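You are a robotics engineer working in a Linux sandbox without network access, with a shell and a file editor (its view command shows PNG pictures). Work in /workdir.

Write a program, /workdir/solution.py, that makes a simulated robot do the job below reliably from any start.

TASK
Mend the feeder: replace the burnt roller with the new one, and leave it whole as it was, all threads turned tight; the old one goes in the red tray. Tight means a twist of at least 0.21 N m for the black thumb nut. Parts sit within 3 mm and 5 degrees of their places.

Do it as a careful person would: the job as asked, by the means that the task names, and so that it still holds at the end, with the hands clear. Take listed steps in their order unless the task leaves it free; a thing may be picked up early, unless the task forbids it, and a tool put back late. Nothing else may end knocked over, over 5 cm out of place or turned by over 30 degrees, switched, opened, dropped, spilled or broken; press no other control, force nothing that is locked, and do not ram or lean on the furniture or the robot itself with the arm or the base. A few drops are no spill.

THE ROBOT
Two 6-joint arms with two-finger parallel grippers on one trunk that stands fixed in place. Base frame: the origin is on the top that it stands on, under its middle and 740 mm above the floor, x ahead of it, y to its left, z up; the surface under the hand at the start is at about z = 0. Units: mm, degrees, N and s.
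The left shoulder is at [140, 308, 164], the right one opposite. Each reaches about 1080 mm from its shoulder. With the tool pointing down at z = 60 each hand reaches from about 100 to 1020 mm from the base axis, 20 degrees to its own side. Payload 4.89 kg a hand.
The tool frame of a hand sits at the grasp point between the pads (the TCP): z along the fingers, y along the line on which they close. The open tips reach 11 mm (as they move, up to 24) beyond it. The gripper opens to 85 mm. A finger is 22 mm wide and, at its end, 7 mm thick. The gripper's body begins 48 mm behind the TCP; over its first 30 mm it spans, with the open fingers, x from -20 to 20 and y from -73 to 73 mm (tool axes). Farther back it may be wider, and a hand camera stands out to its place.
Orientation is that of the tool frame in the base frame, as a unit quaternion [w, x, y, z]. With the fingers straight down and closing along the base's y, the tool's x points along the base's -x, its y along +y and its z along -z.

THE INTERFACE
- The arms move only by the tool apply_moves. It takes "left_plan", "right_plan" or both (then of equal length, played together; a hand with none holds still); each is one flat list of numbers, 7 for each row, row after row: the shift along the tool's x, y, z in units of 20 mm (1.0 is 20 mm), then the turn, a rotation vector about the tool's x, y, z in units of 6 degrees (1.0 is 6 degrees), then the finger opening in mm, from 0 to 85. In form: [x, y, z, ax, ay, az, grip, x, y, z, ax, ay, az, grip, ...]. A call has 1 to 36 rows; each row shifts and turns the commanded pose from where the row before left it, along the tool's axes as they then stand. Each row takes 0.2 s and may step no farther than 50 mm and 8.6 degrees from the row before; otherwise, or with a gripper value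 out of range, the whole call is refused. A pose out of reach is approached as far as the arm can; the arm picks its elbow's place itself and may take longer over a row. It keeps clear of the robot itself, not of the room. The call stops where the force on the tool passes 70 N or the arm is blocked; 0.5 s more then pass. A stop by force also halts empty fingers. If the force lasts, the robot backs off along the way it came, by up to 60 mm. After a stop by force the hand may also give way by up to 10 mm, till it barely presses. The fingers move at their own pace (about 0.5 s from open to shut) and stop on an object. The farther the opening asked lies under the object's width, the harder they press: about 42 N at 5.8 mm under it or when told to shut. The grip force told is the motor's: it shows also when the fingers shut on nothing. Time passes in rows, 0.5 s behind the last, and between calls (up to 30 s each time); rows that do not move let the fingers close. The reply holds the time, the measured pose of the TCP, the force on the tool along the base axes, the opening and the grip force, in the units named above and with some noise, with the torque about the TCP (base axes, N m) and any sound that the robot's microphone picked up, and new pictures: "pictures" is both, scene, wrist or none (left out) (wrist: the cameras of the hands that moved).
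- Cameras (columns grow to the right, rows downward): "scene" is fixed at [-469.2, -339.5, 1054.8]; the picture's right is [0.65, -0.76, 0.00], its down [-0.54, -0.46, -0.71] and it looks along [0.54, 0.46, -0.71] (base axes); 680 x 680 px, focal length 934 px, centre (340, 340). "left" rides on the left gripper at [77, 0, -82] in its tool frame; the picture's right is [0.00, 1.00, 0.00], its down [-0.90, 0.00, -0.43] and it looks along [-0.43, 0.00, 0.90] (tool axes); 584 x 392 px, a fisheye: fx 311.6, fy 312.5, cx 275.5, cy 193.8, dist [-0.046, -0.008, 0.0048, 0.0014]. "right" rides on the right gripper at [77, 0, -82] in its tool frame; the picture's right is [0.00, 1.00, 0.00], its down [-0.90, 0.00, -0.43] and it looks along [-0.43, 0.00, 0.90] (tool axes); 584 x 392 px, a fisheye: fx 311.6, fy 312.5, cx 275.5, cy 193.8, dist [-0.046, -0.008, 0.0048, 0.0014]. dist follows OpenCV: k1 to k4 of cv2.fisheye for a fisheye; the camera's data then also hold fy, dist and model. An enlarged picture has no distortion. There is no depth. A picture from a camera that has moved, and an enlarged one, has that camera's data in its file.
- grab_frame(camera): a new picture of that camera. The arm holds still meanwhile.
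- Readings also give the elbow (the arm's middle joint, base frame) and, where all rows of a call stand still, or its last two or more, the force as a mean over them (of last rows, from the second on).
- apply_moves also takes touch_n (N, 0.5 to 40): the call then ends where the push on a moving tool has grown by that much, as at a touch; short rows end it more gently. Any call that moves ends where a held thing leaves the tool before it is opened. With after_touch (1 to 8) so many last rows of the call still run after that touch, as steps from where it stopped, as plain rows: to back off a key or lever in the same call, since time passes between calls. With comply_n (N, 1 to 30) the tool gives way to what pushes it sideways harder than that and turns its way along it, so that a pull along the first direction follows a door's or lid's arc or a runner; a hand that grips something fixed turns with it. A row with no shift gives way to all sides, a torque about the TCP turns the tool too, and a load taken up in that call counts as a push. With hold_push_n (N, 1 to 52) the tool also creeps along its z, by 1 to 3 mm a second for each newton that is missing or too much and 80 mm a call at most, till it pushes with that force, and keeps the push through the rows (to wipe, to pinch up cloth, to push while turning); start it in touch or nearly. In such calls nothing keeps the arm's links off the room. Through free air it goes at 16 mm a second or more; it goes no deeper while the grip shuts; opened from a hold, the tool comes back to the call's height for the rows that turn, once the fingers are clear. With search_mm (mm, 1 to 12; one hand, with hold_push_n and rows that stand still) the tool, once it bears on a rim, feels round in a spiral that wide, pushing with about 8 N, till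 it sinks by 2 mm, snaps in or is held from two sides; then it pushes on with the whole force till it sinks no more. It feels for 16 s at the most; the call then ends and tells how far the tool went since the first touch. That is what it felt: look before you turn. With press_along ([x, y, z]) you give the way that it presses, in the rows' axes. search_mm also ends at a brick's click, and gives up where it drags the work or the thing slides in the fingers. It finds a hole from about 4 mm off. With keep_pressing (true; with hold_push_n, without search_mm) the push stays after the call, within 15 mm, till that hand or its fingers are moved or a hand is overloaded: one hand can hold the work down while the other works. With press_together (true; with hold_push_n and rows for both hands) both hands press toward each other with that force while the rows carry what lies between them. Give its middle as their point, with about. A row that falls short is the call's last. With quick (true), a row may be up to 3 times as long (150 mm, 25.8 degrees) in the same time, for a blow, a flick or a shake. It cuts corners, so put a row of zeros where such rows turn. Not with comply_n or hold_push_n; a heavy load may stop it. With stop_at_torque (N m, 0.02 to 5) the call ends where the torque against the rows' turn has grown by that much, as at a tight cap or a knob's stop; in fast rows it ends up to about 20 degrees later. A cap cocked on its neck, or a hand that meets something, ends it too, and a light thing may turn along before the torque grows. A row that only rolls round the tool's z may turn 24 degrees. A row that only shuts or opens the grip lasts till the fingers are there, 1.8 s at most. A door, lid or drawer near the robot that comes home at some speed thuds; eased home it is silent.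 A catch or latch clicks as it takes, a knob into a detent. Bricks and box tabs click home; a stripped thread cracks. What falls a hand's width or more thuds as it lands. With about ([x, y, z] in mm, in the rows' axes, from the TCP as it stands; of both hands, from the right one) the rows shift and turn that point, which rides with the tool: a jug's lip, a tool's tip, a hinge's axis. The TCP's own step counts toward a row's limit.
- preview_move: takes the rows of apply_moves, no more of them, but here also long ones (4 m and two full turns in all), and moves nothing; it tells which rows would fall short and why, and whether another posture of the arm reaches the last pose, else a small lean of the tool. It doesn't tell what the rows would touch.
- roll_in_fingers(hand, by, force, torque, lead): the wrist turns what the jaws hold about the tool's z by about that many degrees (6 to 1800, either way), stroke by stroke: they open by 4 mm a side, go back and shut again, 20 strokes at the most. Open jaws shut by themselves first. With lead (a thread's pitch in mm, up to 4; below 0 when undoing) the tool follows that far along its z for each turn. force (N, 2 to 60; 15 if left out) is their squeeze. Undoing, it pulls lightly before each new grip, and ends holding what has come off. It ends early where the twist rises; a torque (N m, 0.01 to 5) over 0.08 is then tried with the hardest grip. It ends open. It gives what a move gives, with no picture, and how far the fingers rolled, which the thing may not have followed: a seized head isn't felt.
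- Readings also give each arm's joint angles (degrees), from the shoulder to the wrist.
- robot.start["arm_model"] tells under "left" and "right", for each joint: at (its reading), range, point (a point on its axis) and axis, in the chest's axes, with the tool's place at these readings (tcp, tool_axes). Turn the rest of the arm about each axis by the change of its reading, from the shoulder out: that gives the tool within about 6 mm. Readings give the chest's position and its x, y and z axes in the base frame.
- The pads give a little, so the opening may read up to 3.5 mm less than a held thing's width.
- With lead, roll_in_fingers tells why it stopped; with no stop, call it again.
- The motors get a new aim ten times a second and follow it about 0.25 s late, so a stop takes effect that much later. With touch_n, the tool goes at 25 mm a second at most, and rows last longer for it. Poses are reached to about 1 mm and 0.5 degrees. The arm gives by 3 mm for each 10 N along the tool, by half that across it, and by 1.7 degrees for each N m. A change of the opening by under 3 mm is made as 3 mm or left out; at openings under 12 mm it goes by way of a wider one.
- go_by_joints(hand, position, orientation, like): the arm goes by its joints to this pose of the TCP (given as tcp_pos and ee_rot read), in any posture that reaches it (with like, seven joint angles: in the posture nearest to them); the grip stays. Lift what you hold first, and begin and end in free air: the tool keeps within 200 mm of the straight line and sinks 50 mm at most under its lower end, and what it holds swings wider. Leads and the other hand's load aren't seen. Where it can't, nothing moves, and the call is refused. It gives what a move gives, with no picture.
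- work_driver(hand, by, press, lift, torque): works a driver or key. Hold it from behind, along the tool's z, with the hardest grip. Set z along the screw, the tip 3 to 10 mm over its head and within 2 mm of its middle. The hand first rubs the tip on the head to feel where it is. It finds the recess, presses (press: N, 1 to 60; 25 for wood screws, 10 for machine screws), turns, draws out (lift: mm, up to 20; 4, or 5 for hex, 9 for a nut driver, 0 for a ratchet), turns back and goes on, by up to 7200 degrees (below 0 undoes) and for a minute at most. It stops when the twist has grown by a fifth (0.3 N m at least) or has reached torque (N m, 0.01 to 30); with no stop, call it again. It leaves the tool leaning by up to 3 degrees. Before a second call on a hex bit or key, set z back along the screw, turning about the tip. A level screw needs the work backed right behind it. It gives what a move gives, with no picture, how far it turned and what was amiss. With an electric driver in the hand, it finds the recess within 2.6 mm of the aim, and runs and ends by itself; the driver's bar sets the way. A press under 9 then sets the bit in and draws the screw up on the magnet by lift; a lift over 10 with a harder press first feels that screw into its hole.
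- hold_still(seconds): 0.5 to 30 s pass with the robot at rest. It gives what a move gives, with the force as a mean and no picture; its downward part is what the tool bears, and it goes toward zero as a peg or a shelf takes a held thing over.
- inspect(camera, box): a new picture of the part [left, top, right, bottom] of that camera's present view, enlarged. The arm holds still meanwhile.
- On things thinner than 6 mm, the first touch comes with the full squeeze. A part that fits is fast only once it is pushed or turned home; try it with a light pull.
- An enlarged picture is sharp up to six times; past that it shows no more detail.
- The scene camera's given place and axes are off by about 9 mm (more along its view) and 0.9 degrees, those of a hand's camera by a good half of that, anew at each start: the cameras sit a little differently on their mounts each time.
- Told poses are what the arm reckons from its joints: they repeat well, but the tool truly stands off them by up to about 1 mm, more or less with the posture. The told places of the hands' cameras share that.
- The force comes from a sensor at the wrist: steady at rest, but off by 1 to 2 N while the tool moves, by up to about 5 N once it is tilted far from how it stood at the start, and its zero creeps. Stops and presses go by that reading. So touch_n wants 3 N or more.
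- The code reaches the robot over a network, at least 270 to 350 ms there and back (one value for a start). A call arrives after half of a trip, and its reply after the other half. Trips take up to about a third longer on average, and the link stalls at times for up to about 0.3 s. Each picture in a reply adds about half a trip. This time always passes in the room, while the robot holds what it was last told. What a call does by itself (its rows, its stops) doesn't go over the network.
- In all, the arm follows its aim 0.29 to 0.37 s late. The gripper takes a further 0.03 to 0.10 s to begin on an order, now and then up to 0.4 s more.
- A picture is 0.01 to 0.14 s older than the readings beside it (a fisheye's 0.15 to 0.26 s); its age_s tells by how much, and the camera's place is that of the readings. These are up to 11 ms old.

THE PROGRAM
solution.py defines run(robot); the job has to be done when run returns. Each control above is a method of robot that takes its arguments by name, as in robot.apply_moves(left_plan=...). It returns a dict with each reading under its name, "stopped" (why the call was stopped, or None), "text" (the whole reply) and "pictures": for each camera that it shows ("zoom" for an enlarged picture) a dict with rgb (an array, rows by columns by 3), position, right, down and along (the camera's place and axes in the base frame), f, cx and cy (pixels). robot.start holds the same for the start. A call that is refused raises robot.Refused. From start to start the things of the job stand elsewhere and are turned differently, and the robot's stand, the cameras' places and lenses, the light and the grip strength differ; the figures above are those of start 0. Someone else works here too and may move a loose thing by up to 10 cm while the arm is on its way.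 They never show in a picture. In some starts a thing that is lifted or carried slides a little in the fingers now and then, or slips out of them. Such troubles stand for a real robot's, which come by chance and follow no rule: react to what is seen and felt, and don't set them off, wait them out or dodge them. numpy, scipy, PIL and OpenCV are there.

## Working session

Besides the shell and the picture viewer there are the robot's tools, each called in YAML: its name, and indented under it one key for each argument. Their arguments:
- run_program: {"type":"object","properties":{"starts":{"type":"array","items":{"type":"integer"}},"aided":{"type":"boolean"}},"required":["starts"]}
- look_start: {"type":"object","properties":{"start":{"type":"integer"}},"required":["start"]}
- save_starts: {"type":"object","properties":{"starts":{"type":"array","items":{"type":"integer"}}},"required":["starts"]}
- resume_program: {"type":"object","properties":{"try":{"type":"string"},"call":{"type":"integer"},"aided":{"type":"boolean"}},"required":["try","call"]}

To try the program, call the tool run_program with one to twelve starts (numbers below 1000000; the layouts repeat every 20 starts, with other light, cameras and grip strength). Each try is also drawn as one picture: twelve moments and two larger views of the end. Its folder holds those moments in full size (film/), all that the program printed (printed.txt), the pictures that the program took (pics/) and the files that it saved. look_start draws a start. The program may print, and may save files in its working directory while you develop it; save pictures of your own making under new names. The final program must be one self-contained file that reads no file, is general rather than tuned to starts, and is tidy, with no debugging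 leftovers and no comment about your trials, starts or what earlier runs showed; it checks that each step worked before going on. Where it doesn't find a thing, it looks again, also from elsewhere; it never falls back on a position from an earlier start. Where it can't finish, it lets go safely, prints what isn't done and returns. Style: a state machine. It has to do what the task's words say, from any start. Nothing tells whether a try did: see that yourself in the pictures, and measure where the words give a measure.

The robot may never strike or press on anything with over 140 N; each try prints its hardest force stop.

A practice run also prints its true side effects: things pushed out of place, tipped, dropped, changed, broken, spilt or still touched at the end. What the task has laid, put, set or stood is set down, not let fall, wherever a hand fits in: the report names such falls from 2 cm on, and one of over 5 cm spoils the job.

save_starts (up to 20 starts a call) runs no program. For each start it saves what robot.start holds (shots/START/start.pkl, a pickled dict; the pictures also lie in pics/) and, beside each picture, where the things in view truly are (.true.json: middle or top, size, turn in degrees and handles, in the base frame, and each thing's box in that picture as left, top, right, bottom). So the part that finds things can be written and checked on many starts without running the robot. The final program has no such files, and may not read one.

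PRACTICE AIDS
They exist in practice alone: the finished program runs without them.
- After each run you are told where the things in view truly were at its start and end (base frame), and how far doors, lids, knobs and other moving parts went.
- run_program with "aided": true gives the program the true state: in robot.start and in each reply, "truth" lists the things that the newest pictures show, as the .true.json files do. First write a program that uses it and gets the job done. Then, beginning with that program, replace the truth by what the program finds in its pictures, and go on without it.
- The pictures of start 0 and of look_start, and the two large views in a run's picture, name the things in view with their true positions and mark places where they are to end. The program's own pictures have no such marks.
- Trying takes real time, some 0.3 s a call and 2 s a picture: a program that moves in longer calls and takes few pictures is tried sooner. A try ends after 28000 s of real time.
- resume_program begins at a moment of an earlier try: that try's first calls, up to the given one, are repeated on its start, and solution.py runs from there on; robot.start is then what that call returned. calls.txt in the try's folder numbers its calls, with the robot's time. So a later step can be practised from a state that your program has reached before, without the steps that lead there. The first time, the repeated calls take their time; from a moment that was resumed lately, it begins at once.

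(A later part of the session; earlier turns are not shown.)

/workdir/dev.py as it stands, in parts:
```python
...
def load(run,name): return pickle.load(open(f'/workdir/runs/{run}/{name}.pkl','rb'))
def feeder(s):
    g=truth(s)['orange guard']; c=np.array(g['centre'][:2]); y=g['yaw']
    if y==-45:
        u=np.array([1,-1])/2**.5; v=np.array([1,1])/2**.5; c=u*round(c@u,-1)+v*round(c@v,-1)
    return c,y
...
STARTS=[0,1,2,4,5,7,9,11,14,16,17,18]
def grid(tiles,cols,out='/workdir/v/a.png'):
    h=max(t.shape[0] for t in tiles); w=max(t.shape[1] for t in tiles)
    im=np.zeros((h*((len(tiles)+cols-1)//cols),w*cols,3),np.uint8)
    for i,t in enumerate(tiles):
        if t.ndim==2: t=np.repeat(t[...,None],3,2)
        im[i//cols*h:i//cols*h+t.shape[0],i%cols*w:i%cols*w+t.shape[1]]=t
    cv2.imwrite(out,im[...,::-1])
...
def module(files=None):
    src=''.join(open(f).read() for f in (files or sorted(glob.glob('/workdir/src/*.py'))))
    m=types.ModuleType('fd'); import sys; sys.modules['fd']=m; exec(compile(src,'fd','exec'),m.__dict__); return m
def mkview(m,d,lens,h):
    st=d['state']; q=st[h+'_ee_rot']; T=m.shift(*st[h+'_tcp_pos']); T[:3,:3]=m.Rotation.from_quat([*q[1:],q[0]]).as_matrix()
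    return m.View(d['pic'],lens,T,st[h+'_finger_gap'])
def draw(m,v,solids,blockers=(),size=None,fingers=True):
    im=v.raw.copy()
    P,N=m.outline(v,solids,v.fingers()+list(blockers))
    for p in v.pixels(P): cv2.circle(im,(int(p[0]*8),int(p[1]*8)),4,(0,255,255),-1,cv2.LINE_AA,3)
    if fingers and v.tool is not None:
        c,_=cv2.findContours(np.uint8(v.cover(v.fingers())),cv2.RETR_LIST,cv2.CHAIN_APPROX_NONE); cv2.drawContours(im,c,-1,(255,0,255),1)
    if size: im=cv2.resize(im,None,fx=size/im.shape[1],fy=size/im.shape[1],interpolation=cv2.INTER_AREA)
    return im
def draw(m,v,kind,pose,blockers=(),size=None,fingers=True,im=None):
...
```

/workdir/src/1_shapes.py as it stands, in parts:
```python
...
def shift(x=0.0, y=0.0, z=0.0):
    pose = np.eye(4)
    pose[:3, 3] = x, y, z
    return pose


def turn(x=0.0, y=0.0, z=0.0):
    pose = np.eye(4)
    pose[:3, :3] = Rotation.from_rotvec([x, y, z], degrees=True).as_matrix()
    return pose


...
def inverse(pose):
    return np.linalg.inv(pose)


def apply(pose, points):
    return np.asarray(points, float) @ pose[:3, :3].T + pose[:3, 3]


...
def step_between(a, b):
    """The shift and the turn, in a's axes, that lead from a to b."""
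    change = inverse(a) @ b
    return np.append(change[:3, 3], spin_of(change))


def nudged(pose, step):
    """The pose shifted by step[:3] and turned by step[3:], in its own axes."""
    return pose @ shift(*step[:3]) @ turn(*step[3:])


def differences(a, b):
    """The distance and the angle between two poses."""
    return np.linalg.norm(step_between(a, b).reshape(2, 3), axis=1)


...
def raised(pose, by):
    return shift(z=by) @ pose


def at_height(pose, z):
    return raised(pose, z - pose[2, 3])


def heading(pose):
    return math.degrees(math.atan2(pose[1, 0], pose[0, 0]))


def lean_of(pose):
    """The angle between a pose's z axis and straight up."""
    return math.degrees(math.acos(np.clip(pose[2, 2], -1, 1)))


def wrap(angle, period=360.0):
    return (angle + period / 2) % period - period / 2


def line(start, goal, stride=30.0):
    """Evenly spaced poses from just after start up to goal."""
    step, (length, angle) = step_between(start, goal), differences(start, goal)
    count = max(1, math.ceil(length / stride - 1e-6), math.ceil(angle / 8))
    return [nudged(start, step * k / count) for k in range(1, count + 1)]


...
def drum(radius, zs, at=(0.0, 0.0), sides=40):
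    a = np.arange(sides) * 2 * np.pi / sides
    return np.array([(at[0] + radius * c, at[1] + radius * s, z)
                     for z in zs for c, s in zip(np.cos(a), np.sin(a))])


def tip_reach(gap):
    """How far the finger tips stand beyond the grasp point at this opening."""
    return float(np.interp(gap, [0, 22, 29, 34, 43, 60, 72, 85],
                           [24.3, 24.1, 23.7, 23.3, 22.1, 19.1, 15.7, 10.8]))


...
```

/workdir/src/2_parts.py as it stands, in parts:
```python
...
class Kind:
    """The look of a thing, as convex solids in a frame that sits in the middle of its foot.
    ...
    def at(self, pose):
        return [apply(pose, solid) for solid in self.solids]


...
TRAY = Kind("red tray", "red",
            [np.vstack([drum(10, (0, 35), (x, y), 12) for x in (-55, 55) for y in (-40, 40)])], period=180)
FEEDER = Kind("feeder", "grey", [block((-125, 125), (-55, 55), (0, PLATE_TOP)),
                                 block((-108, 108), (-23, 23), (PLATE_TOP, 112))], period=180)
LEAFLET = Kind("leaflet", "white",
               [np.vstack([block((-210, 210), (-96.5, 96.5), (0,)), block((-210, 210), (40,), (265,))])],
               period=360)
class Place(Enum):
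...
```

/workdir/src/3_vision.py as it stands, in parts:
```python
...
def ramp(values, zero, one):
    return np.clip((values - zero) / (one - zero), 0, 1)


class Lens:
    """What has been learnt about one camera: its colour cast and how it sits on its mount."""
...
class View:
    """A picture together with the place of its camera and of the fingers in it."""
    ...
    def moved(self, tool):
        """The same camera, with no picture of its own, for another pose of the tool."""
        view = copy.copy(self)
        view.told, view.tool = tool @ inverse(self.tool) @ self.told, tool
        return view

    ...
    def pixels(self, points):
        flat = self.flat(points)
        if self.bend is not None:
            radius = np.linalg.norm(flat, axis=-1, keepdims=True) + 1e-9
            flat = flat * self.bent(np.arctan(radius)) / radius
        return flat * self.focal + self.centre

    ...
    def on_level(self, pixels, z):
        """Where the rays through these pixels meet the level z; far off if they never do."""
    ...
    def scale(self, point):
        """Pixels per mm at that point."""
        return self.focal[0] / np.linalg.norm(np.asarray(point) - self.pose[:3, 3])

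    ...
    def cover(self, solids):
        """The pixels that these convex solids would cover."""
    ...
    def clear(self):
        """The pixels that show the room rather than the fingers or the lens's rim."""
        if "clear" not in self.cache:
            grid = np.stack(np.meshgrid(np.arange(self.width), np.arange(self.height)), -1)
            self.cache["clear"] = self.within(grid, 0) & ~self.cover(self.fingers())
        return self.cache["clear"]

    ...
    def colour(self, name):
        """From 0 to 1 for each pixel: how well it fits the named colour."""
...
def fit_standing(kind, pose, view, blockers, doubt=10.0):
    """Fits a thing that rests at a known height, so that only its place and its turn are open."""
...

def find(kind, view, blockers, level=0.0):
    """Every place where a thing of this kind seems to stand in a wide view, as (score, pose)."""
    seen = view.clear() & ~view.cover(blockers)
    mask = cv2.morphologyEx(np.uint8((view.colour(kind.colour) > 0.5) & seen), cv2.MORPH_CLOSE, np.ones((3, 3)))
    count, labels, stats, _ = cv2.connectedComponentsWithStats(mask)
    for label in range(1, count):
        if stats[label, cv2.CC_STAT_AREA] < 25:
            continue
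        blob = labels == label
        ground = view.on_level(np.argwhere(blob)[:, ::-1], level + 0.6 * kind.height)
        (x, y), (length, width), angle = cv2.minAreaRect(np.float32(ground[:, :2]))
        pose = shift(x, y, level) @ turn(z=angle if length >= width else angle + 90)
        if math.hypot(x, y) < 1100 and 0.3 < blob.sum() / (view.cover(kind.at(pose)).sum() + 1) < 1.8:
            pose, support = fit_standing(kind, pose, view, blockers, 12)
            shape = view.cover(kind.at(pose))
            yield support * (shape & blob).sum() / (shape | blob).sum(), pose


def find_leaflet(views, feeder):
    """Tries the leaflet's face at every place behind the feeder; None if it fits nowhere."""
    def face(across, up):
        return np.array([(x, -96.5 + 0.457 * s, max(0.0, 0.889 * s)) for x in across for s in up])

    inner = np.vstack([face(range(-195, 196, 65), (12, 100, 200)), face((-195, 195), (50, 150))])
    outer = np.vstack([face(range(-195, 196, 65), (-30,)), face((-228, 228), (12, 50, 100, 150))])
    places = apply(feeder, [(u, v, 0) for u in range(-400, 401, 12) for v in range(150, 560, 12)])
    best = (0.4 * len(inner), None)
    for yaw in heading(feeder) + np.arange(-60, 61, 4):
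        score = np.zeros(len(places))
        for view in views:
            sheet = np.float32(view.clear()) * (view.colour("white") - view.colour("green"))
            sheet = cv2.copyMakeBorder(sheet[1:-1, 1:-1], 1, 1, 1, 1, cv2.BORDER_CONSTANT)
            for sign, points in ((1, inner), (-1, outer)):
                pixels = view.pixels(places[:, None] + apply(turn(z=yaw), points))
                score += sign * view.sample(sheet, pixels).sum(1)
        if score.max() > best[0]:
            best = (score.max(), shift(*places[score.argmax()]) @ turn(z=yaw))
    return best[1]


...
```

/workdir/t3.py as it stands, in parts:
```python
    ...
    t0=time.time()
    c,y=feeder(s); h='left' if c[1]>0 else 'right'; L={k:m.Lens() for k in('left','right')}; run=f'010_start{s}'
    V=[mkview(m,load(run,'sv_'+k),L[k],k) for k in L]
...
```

View /workdir/v/a.png

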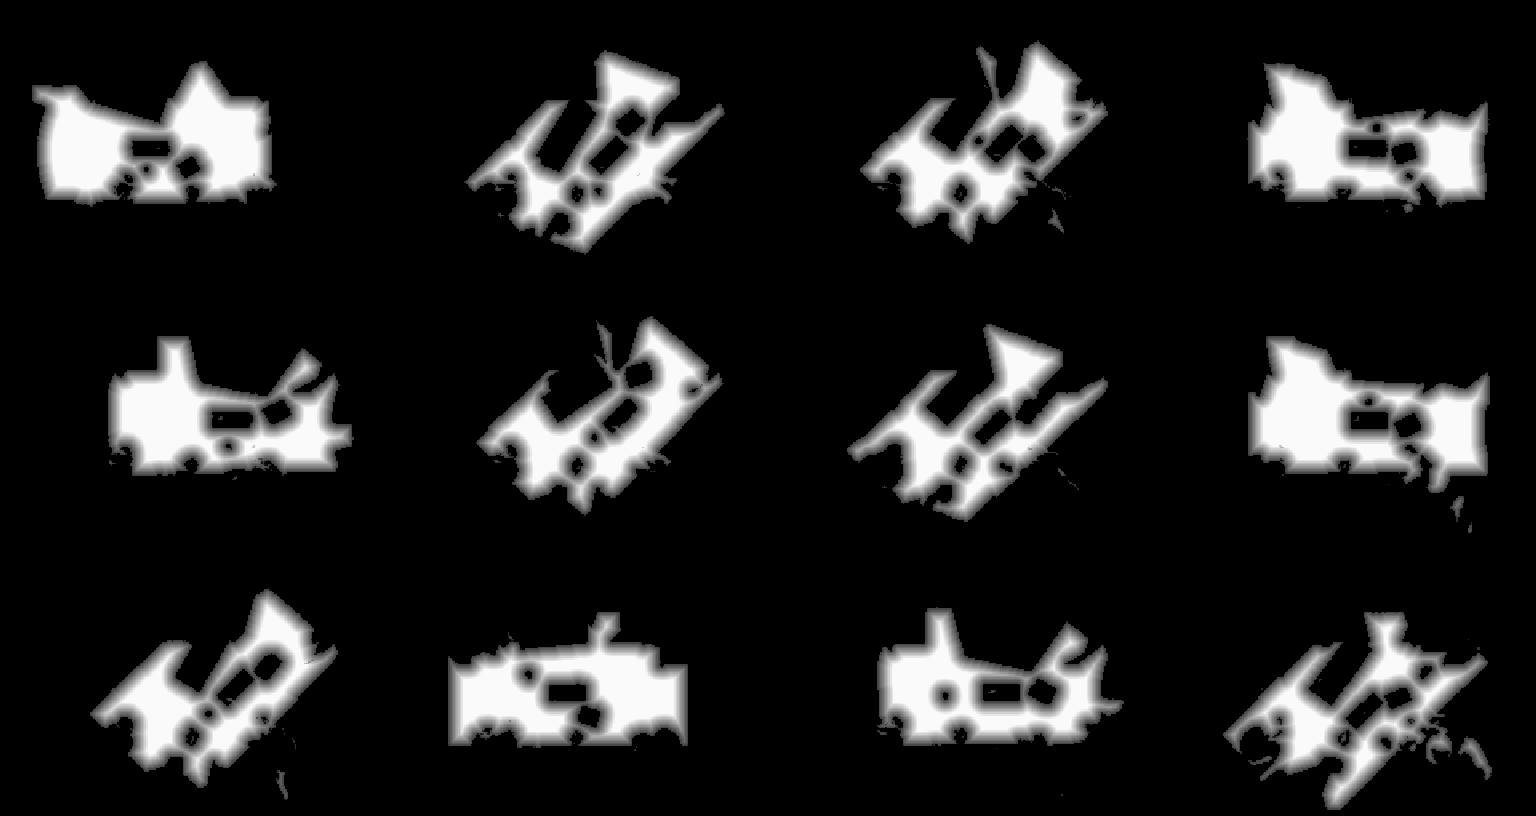

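```bash
cd /workdir && cat > t4.py <<'E'
from dev import *
m=module(); tiles=[]
# tray shape
D=[]
for s in STARTS:
    c,y=feeder(s); h='left' if c[1]>0 else 'right'; L={k:m.Lens() for k in('left','right')}; run=f'010_start{s}'
    V=[mkview(m,load(run,'sv_'+k),L[k],k) for k in L]+[mkview(m,load(run,f'cal{k}'),L[h],h) for k in (0,1,2,3)]
    bl=m.FEEDER.at(m.shift(*c)@m.turn(z=y))
    for v in V:
        for sc,p in m.find(m.TRAY,v,bl):
            if sc>.3: D.append((v,p,bl))
print(len(D))
def tray(a,b,r,t,h=35):
    return m.Kind('t','red',[np.vstack([m.drum(r,(z,),(sx*(a-r-k),sy*(b-r-k)),12) for sx in(-1,1) for sy in(-1,1) for z,k in((0,t),(h,0))])],period=180)
for par in [(65,50,10,0),(65,50,10,3),(65,50,10,6),(67,52,10,3),(67,52,10,6),(63,48,10,3),(65,50,14,4),(65,50,6,4)]:
    K=tray(*par); print(par,np.mean([m.fit_standing(K,p,v,bl,6)[1] for v,p,bl in D]).round(3))
for v,p,bl in D[::4][:8]:
    px=v.pixels(p[:3,3]); im=draw(m,v,m.TRAY,p,bl,fingers=False); M=np.float32([[2.5,0,200-px[0]*2.5],[0,2.5,200-px[1]*2.5]]); tiles.append(cv2.warpAffine(im,M,(400,400)))
grid(tiles,4)
E
python3 t4.py
```

```text
47
(65, 50, 10, 0) 0.714
(65, 50, 10, 3) 0.827
(65, 50, 10, 6) 0.806
(67, 52, 10, 3) 0.626
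(67, 52, 10, 6) 0.683
(63, 48, 10, 3) 0.827
(65, 50, 14, 4) 0.828
(65, 50, 6, 4) 0.838
```

View /workdir/v/a.png

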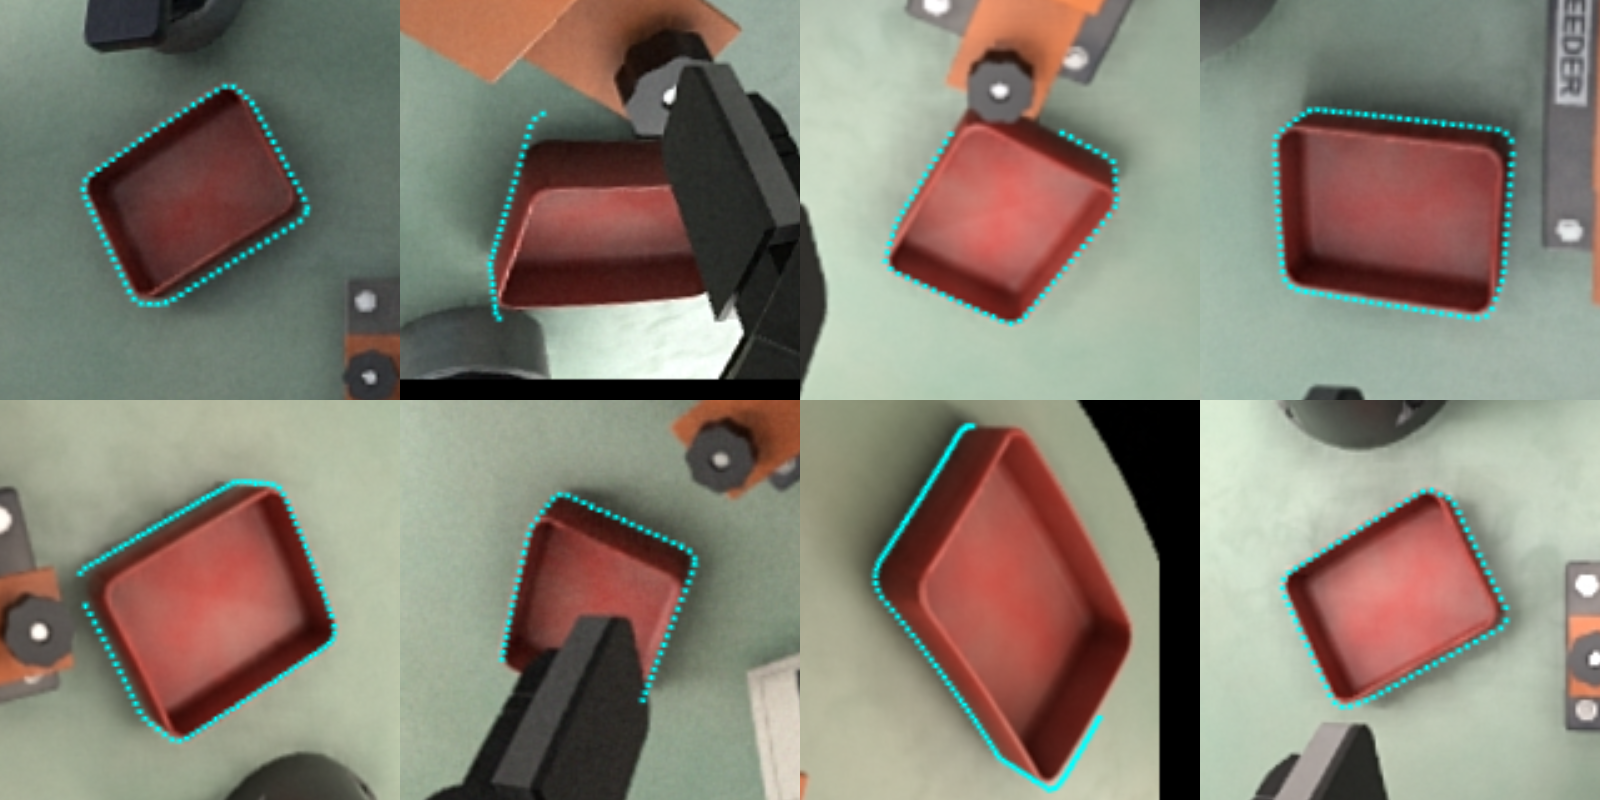

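```bash
cd /workdir && python3 - <<'E'
s=open('src/2_parts.py').read()
s=s.replace('''            [np.vstack([drum(10, (0, 35), (x, y), 12) for x in (-55, 55) for y in (-40, 40)])], period=180)''',
'''            [np.vstack([drum(radius, (z,), (x, y), 16) for radius, z in ((6, 0), (9.5, 35))
                        for x in (-55, 55) for y in (-40, 40)])], period=180)''')
open('src/2_parts.py','w').write(s)
s=open('src/3_vision.py').read()
a=s.index('def find(kind'); b=s.index('def find_leaflet')
s=s[:a]+'''def find(kind, view, blockers, level=0.0):
    """Every place where a thing of this kind seems to stand in a wide view, as (score, pose)."""
    seen = view.clear() & ~view.cover(blockers)
    mask = cv2.morphologyEx(np.uint8((view.colour(kind.colour) > 0.5) & seen), cv2.MORPH_CLOSE, np.ones((3, 3)))
    for contour in cv2.findContours(mask, cv2.RETR_EXTERNAL, cv2.CHAIN_APPROX_NONE)[0]:
        if cv2.contourArea(contour) < 20:
            continue
        blob = cv2.drawContours(np.zeros_like(mask), [contour], 0, 1, cv2.FILLED) > 0
        ground = view.on_level(contour[:, 0], level + 0.6 * kind.height)
        (x, y), (length, width), angle = cv2.minAreaRect(np.float32(ground[:, :2]))
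        pose = shift(x, y, level) @ turn(z=angle if length >= width else angle + 90)
        if math.hypot(x, y) < 1100 and 0.3 < blob.sum() / (view.cover(kind.at(pose)).sum() + 1) < 1.8:
            pose, support = fit_standing(kind, pose, view, blockers, 12)
            shape = view.cover(kind.at(pose))
            around = (cv2.dilate(np.uint8(shape), np.ones((15, 15))) > 0) & ~shape & seen
            on_table = 1 if level else ramp(view.colour("green")[around].sum() / (around.sum() + 1), 0.15, 0.5)
            yield support * on_table * (shape & blob).sum() / (shape | blob).sum(), pose


'''+s[b:]
open('src/3_vision.py','w').write(s)
E
cat > src/4_room.py <<'E'


# ----------------------------------------------------------------- clearance
# The moving hand is a set of balls (x, y, z, radius); what it must not meet are Obstacles.

Obstacle = namedtuple("Obstacle", "back half round")
Posture = namedtuple("Posture", "swing roll housing upper_arm forearm wrist")

ROLL_LIMIT = 168.0
UPPER_ARM, FOREARM = 425.0, 392.2


def crate(pose, xs, ys, zs, is_round=False):
    low, high = np.array([xs, ys, zs], float).T
    return Obstacle(inverse(pose @ shift(*(low + high) / 2)), (high - low) / 2, is_round)


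def rod(a, b, radius):
    along = np.subtract(b, a, dtype=float)
    pose = shift(*a) @ turn(z=math.degrees(math.atan2(along[1], along[0])))
    pose = pose @ turn(y=math.degrees(math.atan2(math.hypot(*along[:2]), along[2])))
    return crate(pose, (-radius, radius), (-radius, radius), (0, np.linalg.norm(along)), True)


TRUNK = [rod((0, 0, 0), (0, 0, 78), 56), crate(np.eye(4), (-100, 76), (-32, 32), (70, 100)),
         rod((0, 0, 100), (-100, 0, 620), 22), rod((-100, 0, 620), (-100, 0, 1100), 28)]


def obstacles_of(thing):
    kind, pose = thing.kind, thing.pose
    if kind is TRAY:
        return ([crate(pose, xs, (-50, 50), (0, 35)) for xs in ((-65, -60), (60, 65))]
                + [crate(pose, (-65, 65), ys, (0, 35)) for ys in ((-50, -45), (45, 50))])
    if kind is LEAFLET:
        return [crate(pose @ shift(y=-105) @ turn(x=-27), (-225, 225), (0, 200), (-10, 310))]
    solids = kind.solids if kind is FEEDER else [np.vstack(kind.solids)]
    return [crate(pose, *zip(solid.min(0), solid.max(0)), is_round=kind.period < 180) for solid in solids]


def distances(balls, obstacles):
    """For each ball, the distance from its surface to the nearest obstacle."""
    back, half, is_round = (np.array(column) for column in zip(*obstacles))
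    local = np.abs(balls[:, :3] @ back[:, :3, :3].transpose(0, 2, 1) + back[:, None, :3, 3])
    local[is_round, :, :2] = np.linalg.norm(local[is_round, :, :2], axis=2, keepdims=True) * [1, 0]
    over = local - half[:, None]
    return (np.linalg.norm(np.maximum(over, 0), axis=2) + np.minimum(over.max(2), 0)).min(0) - balls[:, 3]


def carried(pose, balls):
    return np.c_[apply(pose, balls[:, :3]), balls[:, 3]]


def beads(a, b, radius, count):
    return np.c_[np.linspace(a, b, count), np.full(count, radius)]


def hand_balls(gap):
    """The gripper with its camera, in the tool's frame; all but the finger tips with some margin."""
    tip = tip_reach(gap)
    balls = [(82, 0, -94, 26), (55, 0, -112, 18), (-50, 0, -102, 30), (0, 0, -105, 45),
             (0, 0, -140, 46), (0, 0, -175, 48), (0, 0, -210, 48)]
    for side in (-1, 1):
        balls += [(x, side * (gap / 2 + 4), tip - z, 4.5) for x in (-7, 7) for z in (4.5, 14, 26)]
        balls += [(0, side * (gap / 2 + 8), tip - z, 8) for z in (13, 26)]
        balls += [(0, side * (gap / 2 + 16), tip - 50, 19), (0, side * 18, -70, 24),
                  (0, side * 50, -66, 24), (0, side * 48, -90, 24)]
    return np.array(balls, float)


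def load_balls(kind):
    radius = kind.width / 2
    end = kind.length / 2 - radius
    return np.vstack([beads((-end, 0, z), (end, 0, z), radius + 2, 9 if kind.long else 1)
                      for z in (0.35 * kind.height, 0.65 * kind.height)])


def base_of(side):
    return shift(60, 420 * side)


def posture(side, tool):
    """How the arm on this side (1 left, -1 right) stands for a pose of its tool; None if it cannot."""
    shoulder, axis = apply(base_of(side), (0, 0, 164)), tool[:3, 2]
    wrist = tool[:3, 3] - 242 * axis
    x, y = (wrist - shoulder)[:2]
    if math.hypot(x, y) < 150:
        return None
    swing = math.atan2(y, x) + side * math.asin(133.5 / math.hypot(x, y))
    ahead = np.array([math.cos(swing), math.sin(swing), 0])
    inward = side * np.array([ahead[1], -ahead[0], 0])
    back = side * np.cross(axis, inward)
    back /= np.linalg.norm(back)
    knuckle = wrist + 99.7 * back
    out, up = (knuckle - shoulder) @ ahead, (knuckle - shoulder)[2]
    span = math.hypot(out, up)
    roll = math.degrees(math.atan2(np.cross(back, tool[:3, 0]) @ axis, back @ tool[:3, 0]))
    if not 122 < span < UPPER_ARM + FOREARM - 15 or abs(swing) > 2.9 or abs(roll) > ROLL_LIMIT + 4:
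        return None
    rise = math.atan2(up, out) + math.acos((UPPER_ARM ** 2 + span ** 2 - FOREARM ** 2) / (2 * UPPER_ARM * span))
    elbow = shoulder + UPPER_ARM * (math.cos(rise) * ahead + [0, 0, math.sin(rise)])
    return Posture(math.degrees(swing), roll, (shoulder - 60 * inward, shoulder + 205 * inward),
                   (shoulder + 138 * inward, elbow + 138 * inward),
                   (elbow + 7 * inward, knuckle - 126.5 * inward), (knuckle, wrist))


def own_obstacles(side, stance):
    """The parts of an arm that its own hand could meet."""
    foot = base_of(side)[:3, 3]
    return [rod(foot, foot + (0, 0, 110), 76), rod(*stance.housing, 62), rod(*stance.upper_arm, 52)]


def arm_balls(stance):
    return np.vstack([beads(*stance.upper_arm, 62, 6)[1:], beads(*stance.forearm, 55, 6),
                      beads(stance.forearm[1], stance.wrist[0], 55, 3), beads(*stance.wrist, 55, 2)])


def sweep(side, start, goal, bulge):
    """Poses that swing round the arm's base, rather than cut across it, and unwind the wrist."""
    def polar(pose):
        stance, local = posture(side, pose), inverse(base_of(side)) @ pose
        azimuth = stance.swing + wrap(math.degrees(math.atan2(local[1, 3], local[0, 3])) - stance.swing)
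        local = turn(z=-azimuth) @ local
        lean = np.cross((0, 0, -1), local[:3, 2])
        lean *= (180 - lean_of(local)) / (np.linalg.norm(lean) + 1e-9)
        yaw = heading(turn(*-lean) @ local)
        return np.array([azimuth, local[0, 3], local[2, 3], *lean[:2],
                         180 - stance.roll + wrap(yaw - 180 + stance.roll)])

    def poses(count):
        for share in np.arange(1, count + 1) / count:
            azimuth, radius, z, lean_x, lean_y, yaw = first + share * (last - first)
            radius += bulge * math.sin(share * math.pi)
            yield base_of(side) @ turn(z=azimuth) @ shift(radius, 0, z) @ turn(lean_x, lean_y) @ turn(z=yaw) @ DOWN

    first, last = polar(start), polar(goal)
    fine = [start, *poses(24)]
    widest = np.max([differences(a, b) for a, b in zip(fine, fine[1:])], axis=0)
    return list(poses(max(1, math.ceil(24 * max(widest / (30, 7.8))))))
E
cat > src/5_hand.py <<'E'


# ------------------------------------------------------------------ the hand

class Setback(Exception):
    """A step did not go as meant; the job may still be saved."""


class Hand:
    """One arm with its gripper and camera.

    Rows are steps from the commanded pose, which no reading tells, so aim keeps track of it.
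    """

    def __init__(self, robot, name, things):
        self.robot, self.name, self.things = robot, name, things
        self.side = 1 if name == "left" else -1
        self.other = None
        self.load, self.grip = None, None    # the thing held, and its pose in the tool's frame
        self.lens = Lens()
        self.read(robot.start)
        self.aim, self.opening = self.pose, min(self.gap, 85.0)
        self.camera = View(robot.start["pictures"][name], self.lens, self.pose)

    def read(self, reply):
        w, x, y, z = reply[f"{self.name}_ee_rot"]
        self.pose = shift(*reply[f"{self.name}_tcp_pos"])
        self.pose[:3, :3] = Rotation.from_quat([x, y, z, w]).as_matrix()
        self.force = np.array(reply.get(f"{self.name}_mean force") or reply[f"{self.name}_force"], float)
        self.twist = reply[f"{self.name}_torque"][2]
        self.gap = reply[f"{self.name}_finger_gap"]
        self.text = reply["text"]

    # Moving

    def plan(self, poses, openings):
        steps = [step_between(a, b) for a, b in zip([self.aim, *poses], poses)]
        rows = [[*np.round(step / (20, 20, 20, 6, 6, 6), 6), opening] for step, opening in zip(steps, openings)]
        return {f"{self.name}_plan": [float(value) for row in rows for value in row]}

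    def play(self, poses, openings=None, **limits):
        """Goes through the poses, one to a row; tells whether a touch or a twist ended it early."""
        openings = openings or [self.opening] * len(poses)
        for first in range(0, len(poses), 36):
            path = [self.aim, *poses[first:first + 36]]
            reply = self.robot.apply_moves(**self.plan(path[1:], openings[first:first + 36]), **limits)
            self.read(reply)
            self.aim, self.opening = path[-1], openings[first:first + 36][-1]
            unloaded = shift(*-self.force * (0.15, 0.15, 0.3)) @ self.pose
            if reply["stopped"]:
                fine = [nudged(a, step_between(a, b) * share)
                        for a, b in zip(path, path[1:]) for share in np.linspace(0, 1, 12)]
                self.aim = min(fine, key=lambda pose: differences(pose, unloaded).sum())
            astray = differences(self.aim, unloaded).max() > 7
            if astray:
                self.aim = unloaded
            if self.load and self.gap < self.load.kind.width - 4:
                raise Setback(f"the {self.load.kind.name} slipped out of the fingers")
            if astray or (reply["stopped"] and not limits):
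                raise Setback(f"the {self.name} arm did not get there: {reply['stopped'] or 'it fell short'}")
            if reply["stopped"]:
                return True
        return False

    def move(self, goal, stride=20.0, **limits):
        return self.play(line(self.aim, goal, stride), **limits)

    def settle(self, goal):
        """Trims the pose in free air until the readings agree with it."""
        for _ in range(3):
            if differences(self.pose, goal).max() < 0.25:
                return
            self.aim = nudged(self.aim, 0.6 * step_between(self.aim, self.pose))
            self.move(goal)

    def set_opening(self, opening):
        self.play([self.aim], [min(opening, 85.0)])

    def ease(self):
        """Takes the push off whatever the tool bears on."""
        self.move(at_height(self.aim, self.pose[2, 3] - 0.2))

    def let_go(self, opening):
        if self.load:
            self.load.pose = self.pose @ self.grip
        self.load = None
        self.set_opening(opening)

    # Keeping clear

    def surroundings(self, skip=()):
        """Everything but this arm, its load, and the things in skip."""
        obstacles = list(TRUNK)
        for thing in self.things:
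            if thing.pose is not None and thing.place in (Place.TABLE, Place.TRAY) and thing not in skip:
                obstacles += obstacles_of(thing)
        stance = posture(self.other.side, self.other.aim)
        if stance:
            obstacles += own_obstacles(self.other.side, stance)
            obstacles += [rod(*stance.forearm, 65), rod(stance.forearm[1], stance.wrist[0], 65),
                          rod(*apply(self.other.aim, [(0, 0, 25), (0, 0, -300)]), 110)]
        return obstacles

    def clearance(self, tool, obstacles, gap=None):
        """How much room the arm, the hand and its load have in this pose; below 0 they have none."""
        stance = posture(self.side, tool)
        balls = carried(tool, hand_balls(self.opening if gap is None and not self.load else gap or self.gap))
        if stance is None or (balls[:, 2] - balls[:, 3]).min() < 0:
            return -math.inf
        if self.load:
            balls = np.vstack([balls, carried(tool @ self.grip, load_balls(self.load.kind))])
        return min(distances(balls, obstacles + own_obstacles(self.side, stance)).min(),
                   distances(arm_balls(stance), obstacles).min())

    def can_reach(self, poses):
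        """Asks the robot, which knows its own body best."""
        poses = poses[::-math.ceil(len(poses) / 36)][::-1]
        reply = self.robot.preview_move(**self.plan(poses, [self.opening] * len(poses)))
        return "every row is in reach" in reply["text"]

    def routes(self, goal):
        """Ways to a pose that keep clear of everything, the lowest first."""
        obstacles = self.surroundings()
        margin = min(12.0, *(self.clearance(pose, obstacles) - 1 for pose in (self.aim, goal)))
        for bulge in (0, 70, -70, 150):
            for height in (0, 150, 190, 250, 320, 400):
                up, over = (at_height(pose, max(height, pose[2, 3])) for pose in (self.aim, goal))
                if posture(self.side, up) and posture(self.side, over):
                    poses = line(self.aim, up) + sweep(self.side, up, over, bulge) + line(over, goal)
                    if all(self.clearance(pose, obstacles) >= margin for pose in poses):
                        yield poses

    def travel(self, goal, beyond=()):
        """Goes to a pose from which those beyond can be reached; False if there is no way."""
        for _, poses in zip(range(3), self.routes(goal)):
            if self.can_reach(poses + list(beyond)):
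                self.play(poses)
                return True
        return False

    def ranked(self, tools, gap=None, skip=()):
        """Those of the poses that are clear, also from above, the roomiest and nearest first."""
        obstacles, now, merits = self.surroundings(skip), posture(self.side, self.aim), []
        for tool in tools:
            room = min(self.clearance(pose, obstacles, gap) for pose in (tool, hover(tool, 45), hover(tool)))
            if room > 0 and abs(roll := posture(self.side, tool).roll) < ROLL_LIMIT - 8:
                merits.append((min(room, 20) - 0.04 * abs(roll - (now.roll if now else 0)), tool))
        return [tool for _, tool in sorted(merits, key=lambda merit: -merit[0])]

    def go_above(self, tools, height=90.0):
        """Hovers over the first of the poses that the arm can get to, and returns it; else None."""
        for tool in tools[:5]:
            if self.travel(hover(tool, height), line(hover(tool, height), tool)):
                return tool
        return None

    # Looking

    def look(self):
        picture = self.robot.grab_frame(camera=self.name)["pictures"][self.name]
        return View(picture, self.lens, self.pose, self.gap)

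    def zoom(self, solids, margin=12.0):
        """An enlarged picture of the part of the present view that holds these solids."""
        camera, points = self.camera.moved(self.pose), np.vstack(solids)
        pixels = camera.pixels(points)
        low, high = pixels.min(0), pixels.max(0)
        half = max(35.0, (high - low).max() / 2 + margin * camera.scale(points.mean(0)))
        if half > 150:
            return self.look()
        middle = np.clip((low + high) / 2, half, np.array([camera.width, camera.height]) - half)
        box = [int(value) for value in (*(middle - half), *(middle + half))]
        picture = self.robot.inspect(camera=self.name, box=box)["pictures"]["zoom"]
        return View(picture, self.lens, self.pose, self.gap)


def hover(tool, height=90.0):
    """The pose from which the tool comes in: along its axis, and straight down at the last."""
    return raised(tool, min(height, 20)) @ shift(z=min(0, 20 - height))
E
cat > t5.py <<'E'
from dev import *
import time
m=module()
for s in range(20):
    st=pickle.load(open(f'shots/{s}/start.pkl','rb')); R=types.SimpleNamespace(start=st); o=''
    for h in('left','right'):
        H=m.Hand(R,h,[]); p=m.posture(H.side,H.pose); q=st[h+'_joint angles']
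        el=(p.upper_arm[1]+p.forearm[0])/2
        o+=f' {h} {p.swing-q[0]:.1f} {p.roll-q[6]:.1f} {np.round(p.upper_arm[1]-st[h+"_elbow"])} {np.round(H.pose[:3,3])}'
    print(s,o)
E
python3 t5.py; python3 t3.py | cut -c1-230
```

```text
0  left 71.1 71.1 [  76. -106.    0.] [462. 543. 360.] right 0.1 0.1 [-88.  98.  -0.] [385.  54. 362.]
1  left -65.2 -65.2 [ -71. -111.   -0.] [558. -57. 306.] right 0.1 0.1 [94. 92.  0.] [ 415. -593.  306.]
2  left -77.7 -77.7 [ -83. -103.   -0.] [468. -80. 381.] right 0.1 0.1 [98. 86.  0.] [ 439. -646.  369.]
3  left 68.7 68.7 [  74. -108.    1.] [471. 538. 358.] right 0.0 0.0 [-85. 100.  -0.] [387.  33. 333.]
4  left -59.0 -59.1 [ -65. -114.    0.] [561. -17. 341.] right 0.1 0.1 [ 82. 102.  -0.] [ 520. -616.  334.]
5  left -78.8 -78.9 [ -83. -101.   -0.] [467. -87. 318.] right 0.1 0.1 [92. 93. -0.] [ 456. -625.  312.]
6  left -67.2 -67.2 [ -72. -109.   -0.] [475. -16. 296.] right 0.0 0.0 [ 74. 109.  -0.] [ 477. -540.  329.]
7  left -66.2 -66.2 [ -72. -110.    0.] [475. -10. 325.] right 0.0 0.0 [126.  38.   0.] [ 311. -784.  310.]
8  left -77.7 -77.7 [ -82. -103.    0.] [388. -16. 377.] right 0.1 0.1 [125.  38.   0.] [ 310. -783.  312.]
9  left -82.5 -82.7 [-87. -99.  -1.] [386. -44. 382.] right 0.1 0.1 [ 82. 102.  -0.] [ 466. -573.  311.]
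10  left -49.8 -49.8 [ -55. -119.    1.] [560.  41. 341.] right 0.1 0.1 [ 32. 127.   0.] [ 463. -384.  382.]
11  left -81.3 -81.3 [-86. -99.  -0.] [386. -36. 375.] right 0.1 0.1 [88. 97.  0.] [ 376. -526.  341.]
12  left -77.1 -77.1 [ -82. -103.   -1.] [388. -13. 364.] right 0.1 0.1 [86. 98. -0.] [ 354. -499.  309.]
13  left -1.5 -1.5 [  -2. -131.   -0.] [486. 280. 291.] right 0.1 0.1 [-29. 128.   0.] [ 532. -178.  330.]
14  left -79.0 -78.9 [ -84. -101.    0.] [466. -88. 351.] right 0.1 0.2 [ 73. 108.   1.] [ 394. -485.  328.]
15  left 30.5 30.5 [  35. -126.   -0.] [573. 421. 289.] right 0.0 0.0 [-29. 128.  -0.] [ 535. -170.  373.]
16  left 1.3 1.3 [   2. -131.   -0.] [480. 291. 318.] right -0.0 0.1 [-51. 121.  -0.] [557. -65. 364.]
17  left -58.6 -58.7 [ -64. -114.    0.] [561. -14. 354.] right 0.1 0.0 [ 77. 106.  -0.] [ 511. -584.  361.]
18  left -66.5 -66.5 [ -72. -109.   -0.] [475. -12. 306.] right 0.0 0.0 [ 73. 109.  -0.] [ 532. -576.  340.]
19  left -38.1 -38.1 [ -43. -124.    0.] [550. 109. 297.] right 0.0 0.0 [ 44. 123.   0.] [ 496. -435.  328.]
 0 G [np.float64(0.74), np.float64(0.72)] e[7. 6.] 0.0 | leaf e[ 4. 12.] 1 | new roller 0.87(11) 0.85(10) 0.82(10) 0.76(12) 0.01(73) 0.00(667) | red tray 0.94(6) 0.89(10) 0.88(11) 0.88(13) 4.6s
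 1 G [np.float64(0.69), np.float64(0.59)] e[-2.  2.] 0.4 | leaf e[-10.   5.] -1 | new roller 0.90(2) 0.85(4) 0.75(3) | red tray 0.75(5) 0.68(9) 0.65(1) 3.3s
 2 G [np.float64(0.77), np.float64(0.63)] e[-1. -0.] -0.1 | leaf e[-6.  5.] -1 | new roller 0.91(3) 0.88(1) 0.88(0) 0.75(2) | red tray 0.90(2) 0.89(4) 0.86(1) 0.05(32) 3.3s
 4 G [np.float64(0.79), np.float64(0.73)] e[4. 9.] -0.4 | leaf e[2. 2.] -1 | new roller 0.84(3) 0.82(2) 0.79(5) 0.53(7) 0.01(701) | red tray 0.83(-1) 0.80(-1) 0.64(-1) 0.50(-1) 3.5s
 5 G [np.float64(0.72), np.float64(0.7)] e[-3.  7.] 0.4 | leaf e[-2. 16.] 0 | new roller 0.88(7) 0.84(8) 0.66(18) 0.64(7) | red tray 0.85(7) 0.58(8) 0.00(45) 3.2s
 7 G [np.float64(0.76), np.float64(0.61), np.float64(0.06)] e[-4.  3.] 0.3 | leaf e[-5.  5.] -1 | new roller 0.82(6) 0.80(12) 0.77(7) | red tray 0.84(-1) 0.64(-1) 3.1s
 9 G [np.float64(0.71), np.float64(0.65)] e[-7. -6.] -0.5 | leaf e[-6. -6.] -4 | new roller 0.72(11) 0.63(9) | red tray 0.61(13) 0.37(12) 0.19(9) 0.14(13) 3.4s
11 G [np.float64(0.8), np.float64(0.72)] e[-2.  2.] -0.6 | leaf e[ 3. -9.] -1 | new roller 0.85(5) 0.82(4) 0.79(6) 0.76(6) 0.00(768) | red tray 0.96(6) 0.90(3) 0.89(7) 0.76(2) 4.0s
14 G [np.float64(0.73), np.float64(0.33)] e[-2.  6.] 0.3 | leaf e[-13.  11.] 2 | new roller 0.91(6) 0.78(3) 0.75(7) | red tray 0.82(8) 0.17(12) 3.2s
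16 G [np.float64(0.8), np.float64(0.77)] e[-2.  1.] -0.1 | leaf e[-8. -7.] 3 | new roller 0.86(10) 0.82(12) 0.81(7) 0.00(1037) 0.00(1066) | red tray 0.93(-1) 0.90(-1) 0.71(-1) 0.63(-1) 4.1s
17 G [np.float64(0.77), np.float64(0.71), np.float64(0.24)] e[-0. -1.] -0.1 | leaf e[  4. -12.] -3 | new roller 0.77(2) 0.76(8) 0.66(4) 0.00(1097) | red tray 0.88(7) 0.82(2) 0.80(3) 5.4s
18 G [np.float64(0.77), np.float64(0.19)] e[-1. -3.] -0.0 | leaf e[2. 4.] 2 | new roller 0.82(2) 0.55(10) | red tray 0.91(-1) 0.90(-1) 0.83(-1) 0.53(-1) 3.2s
```

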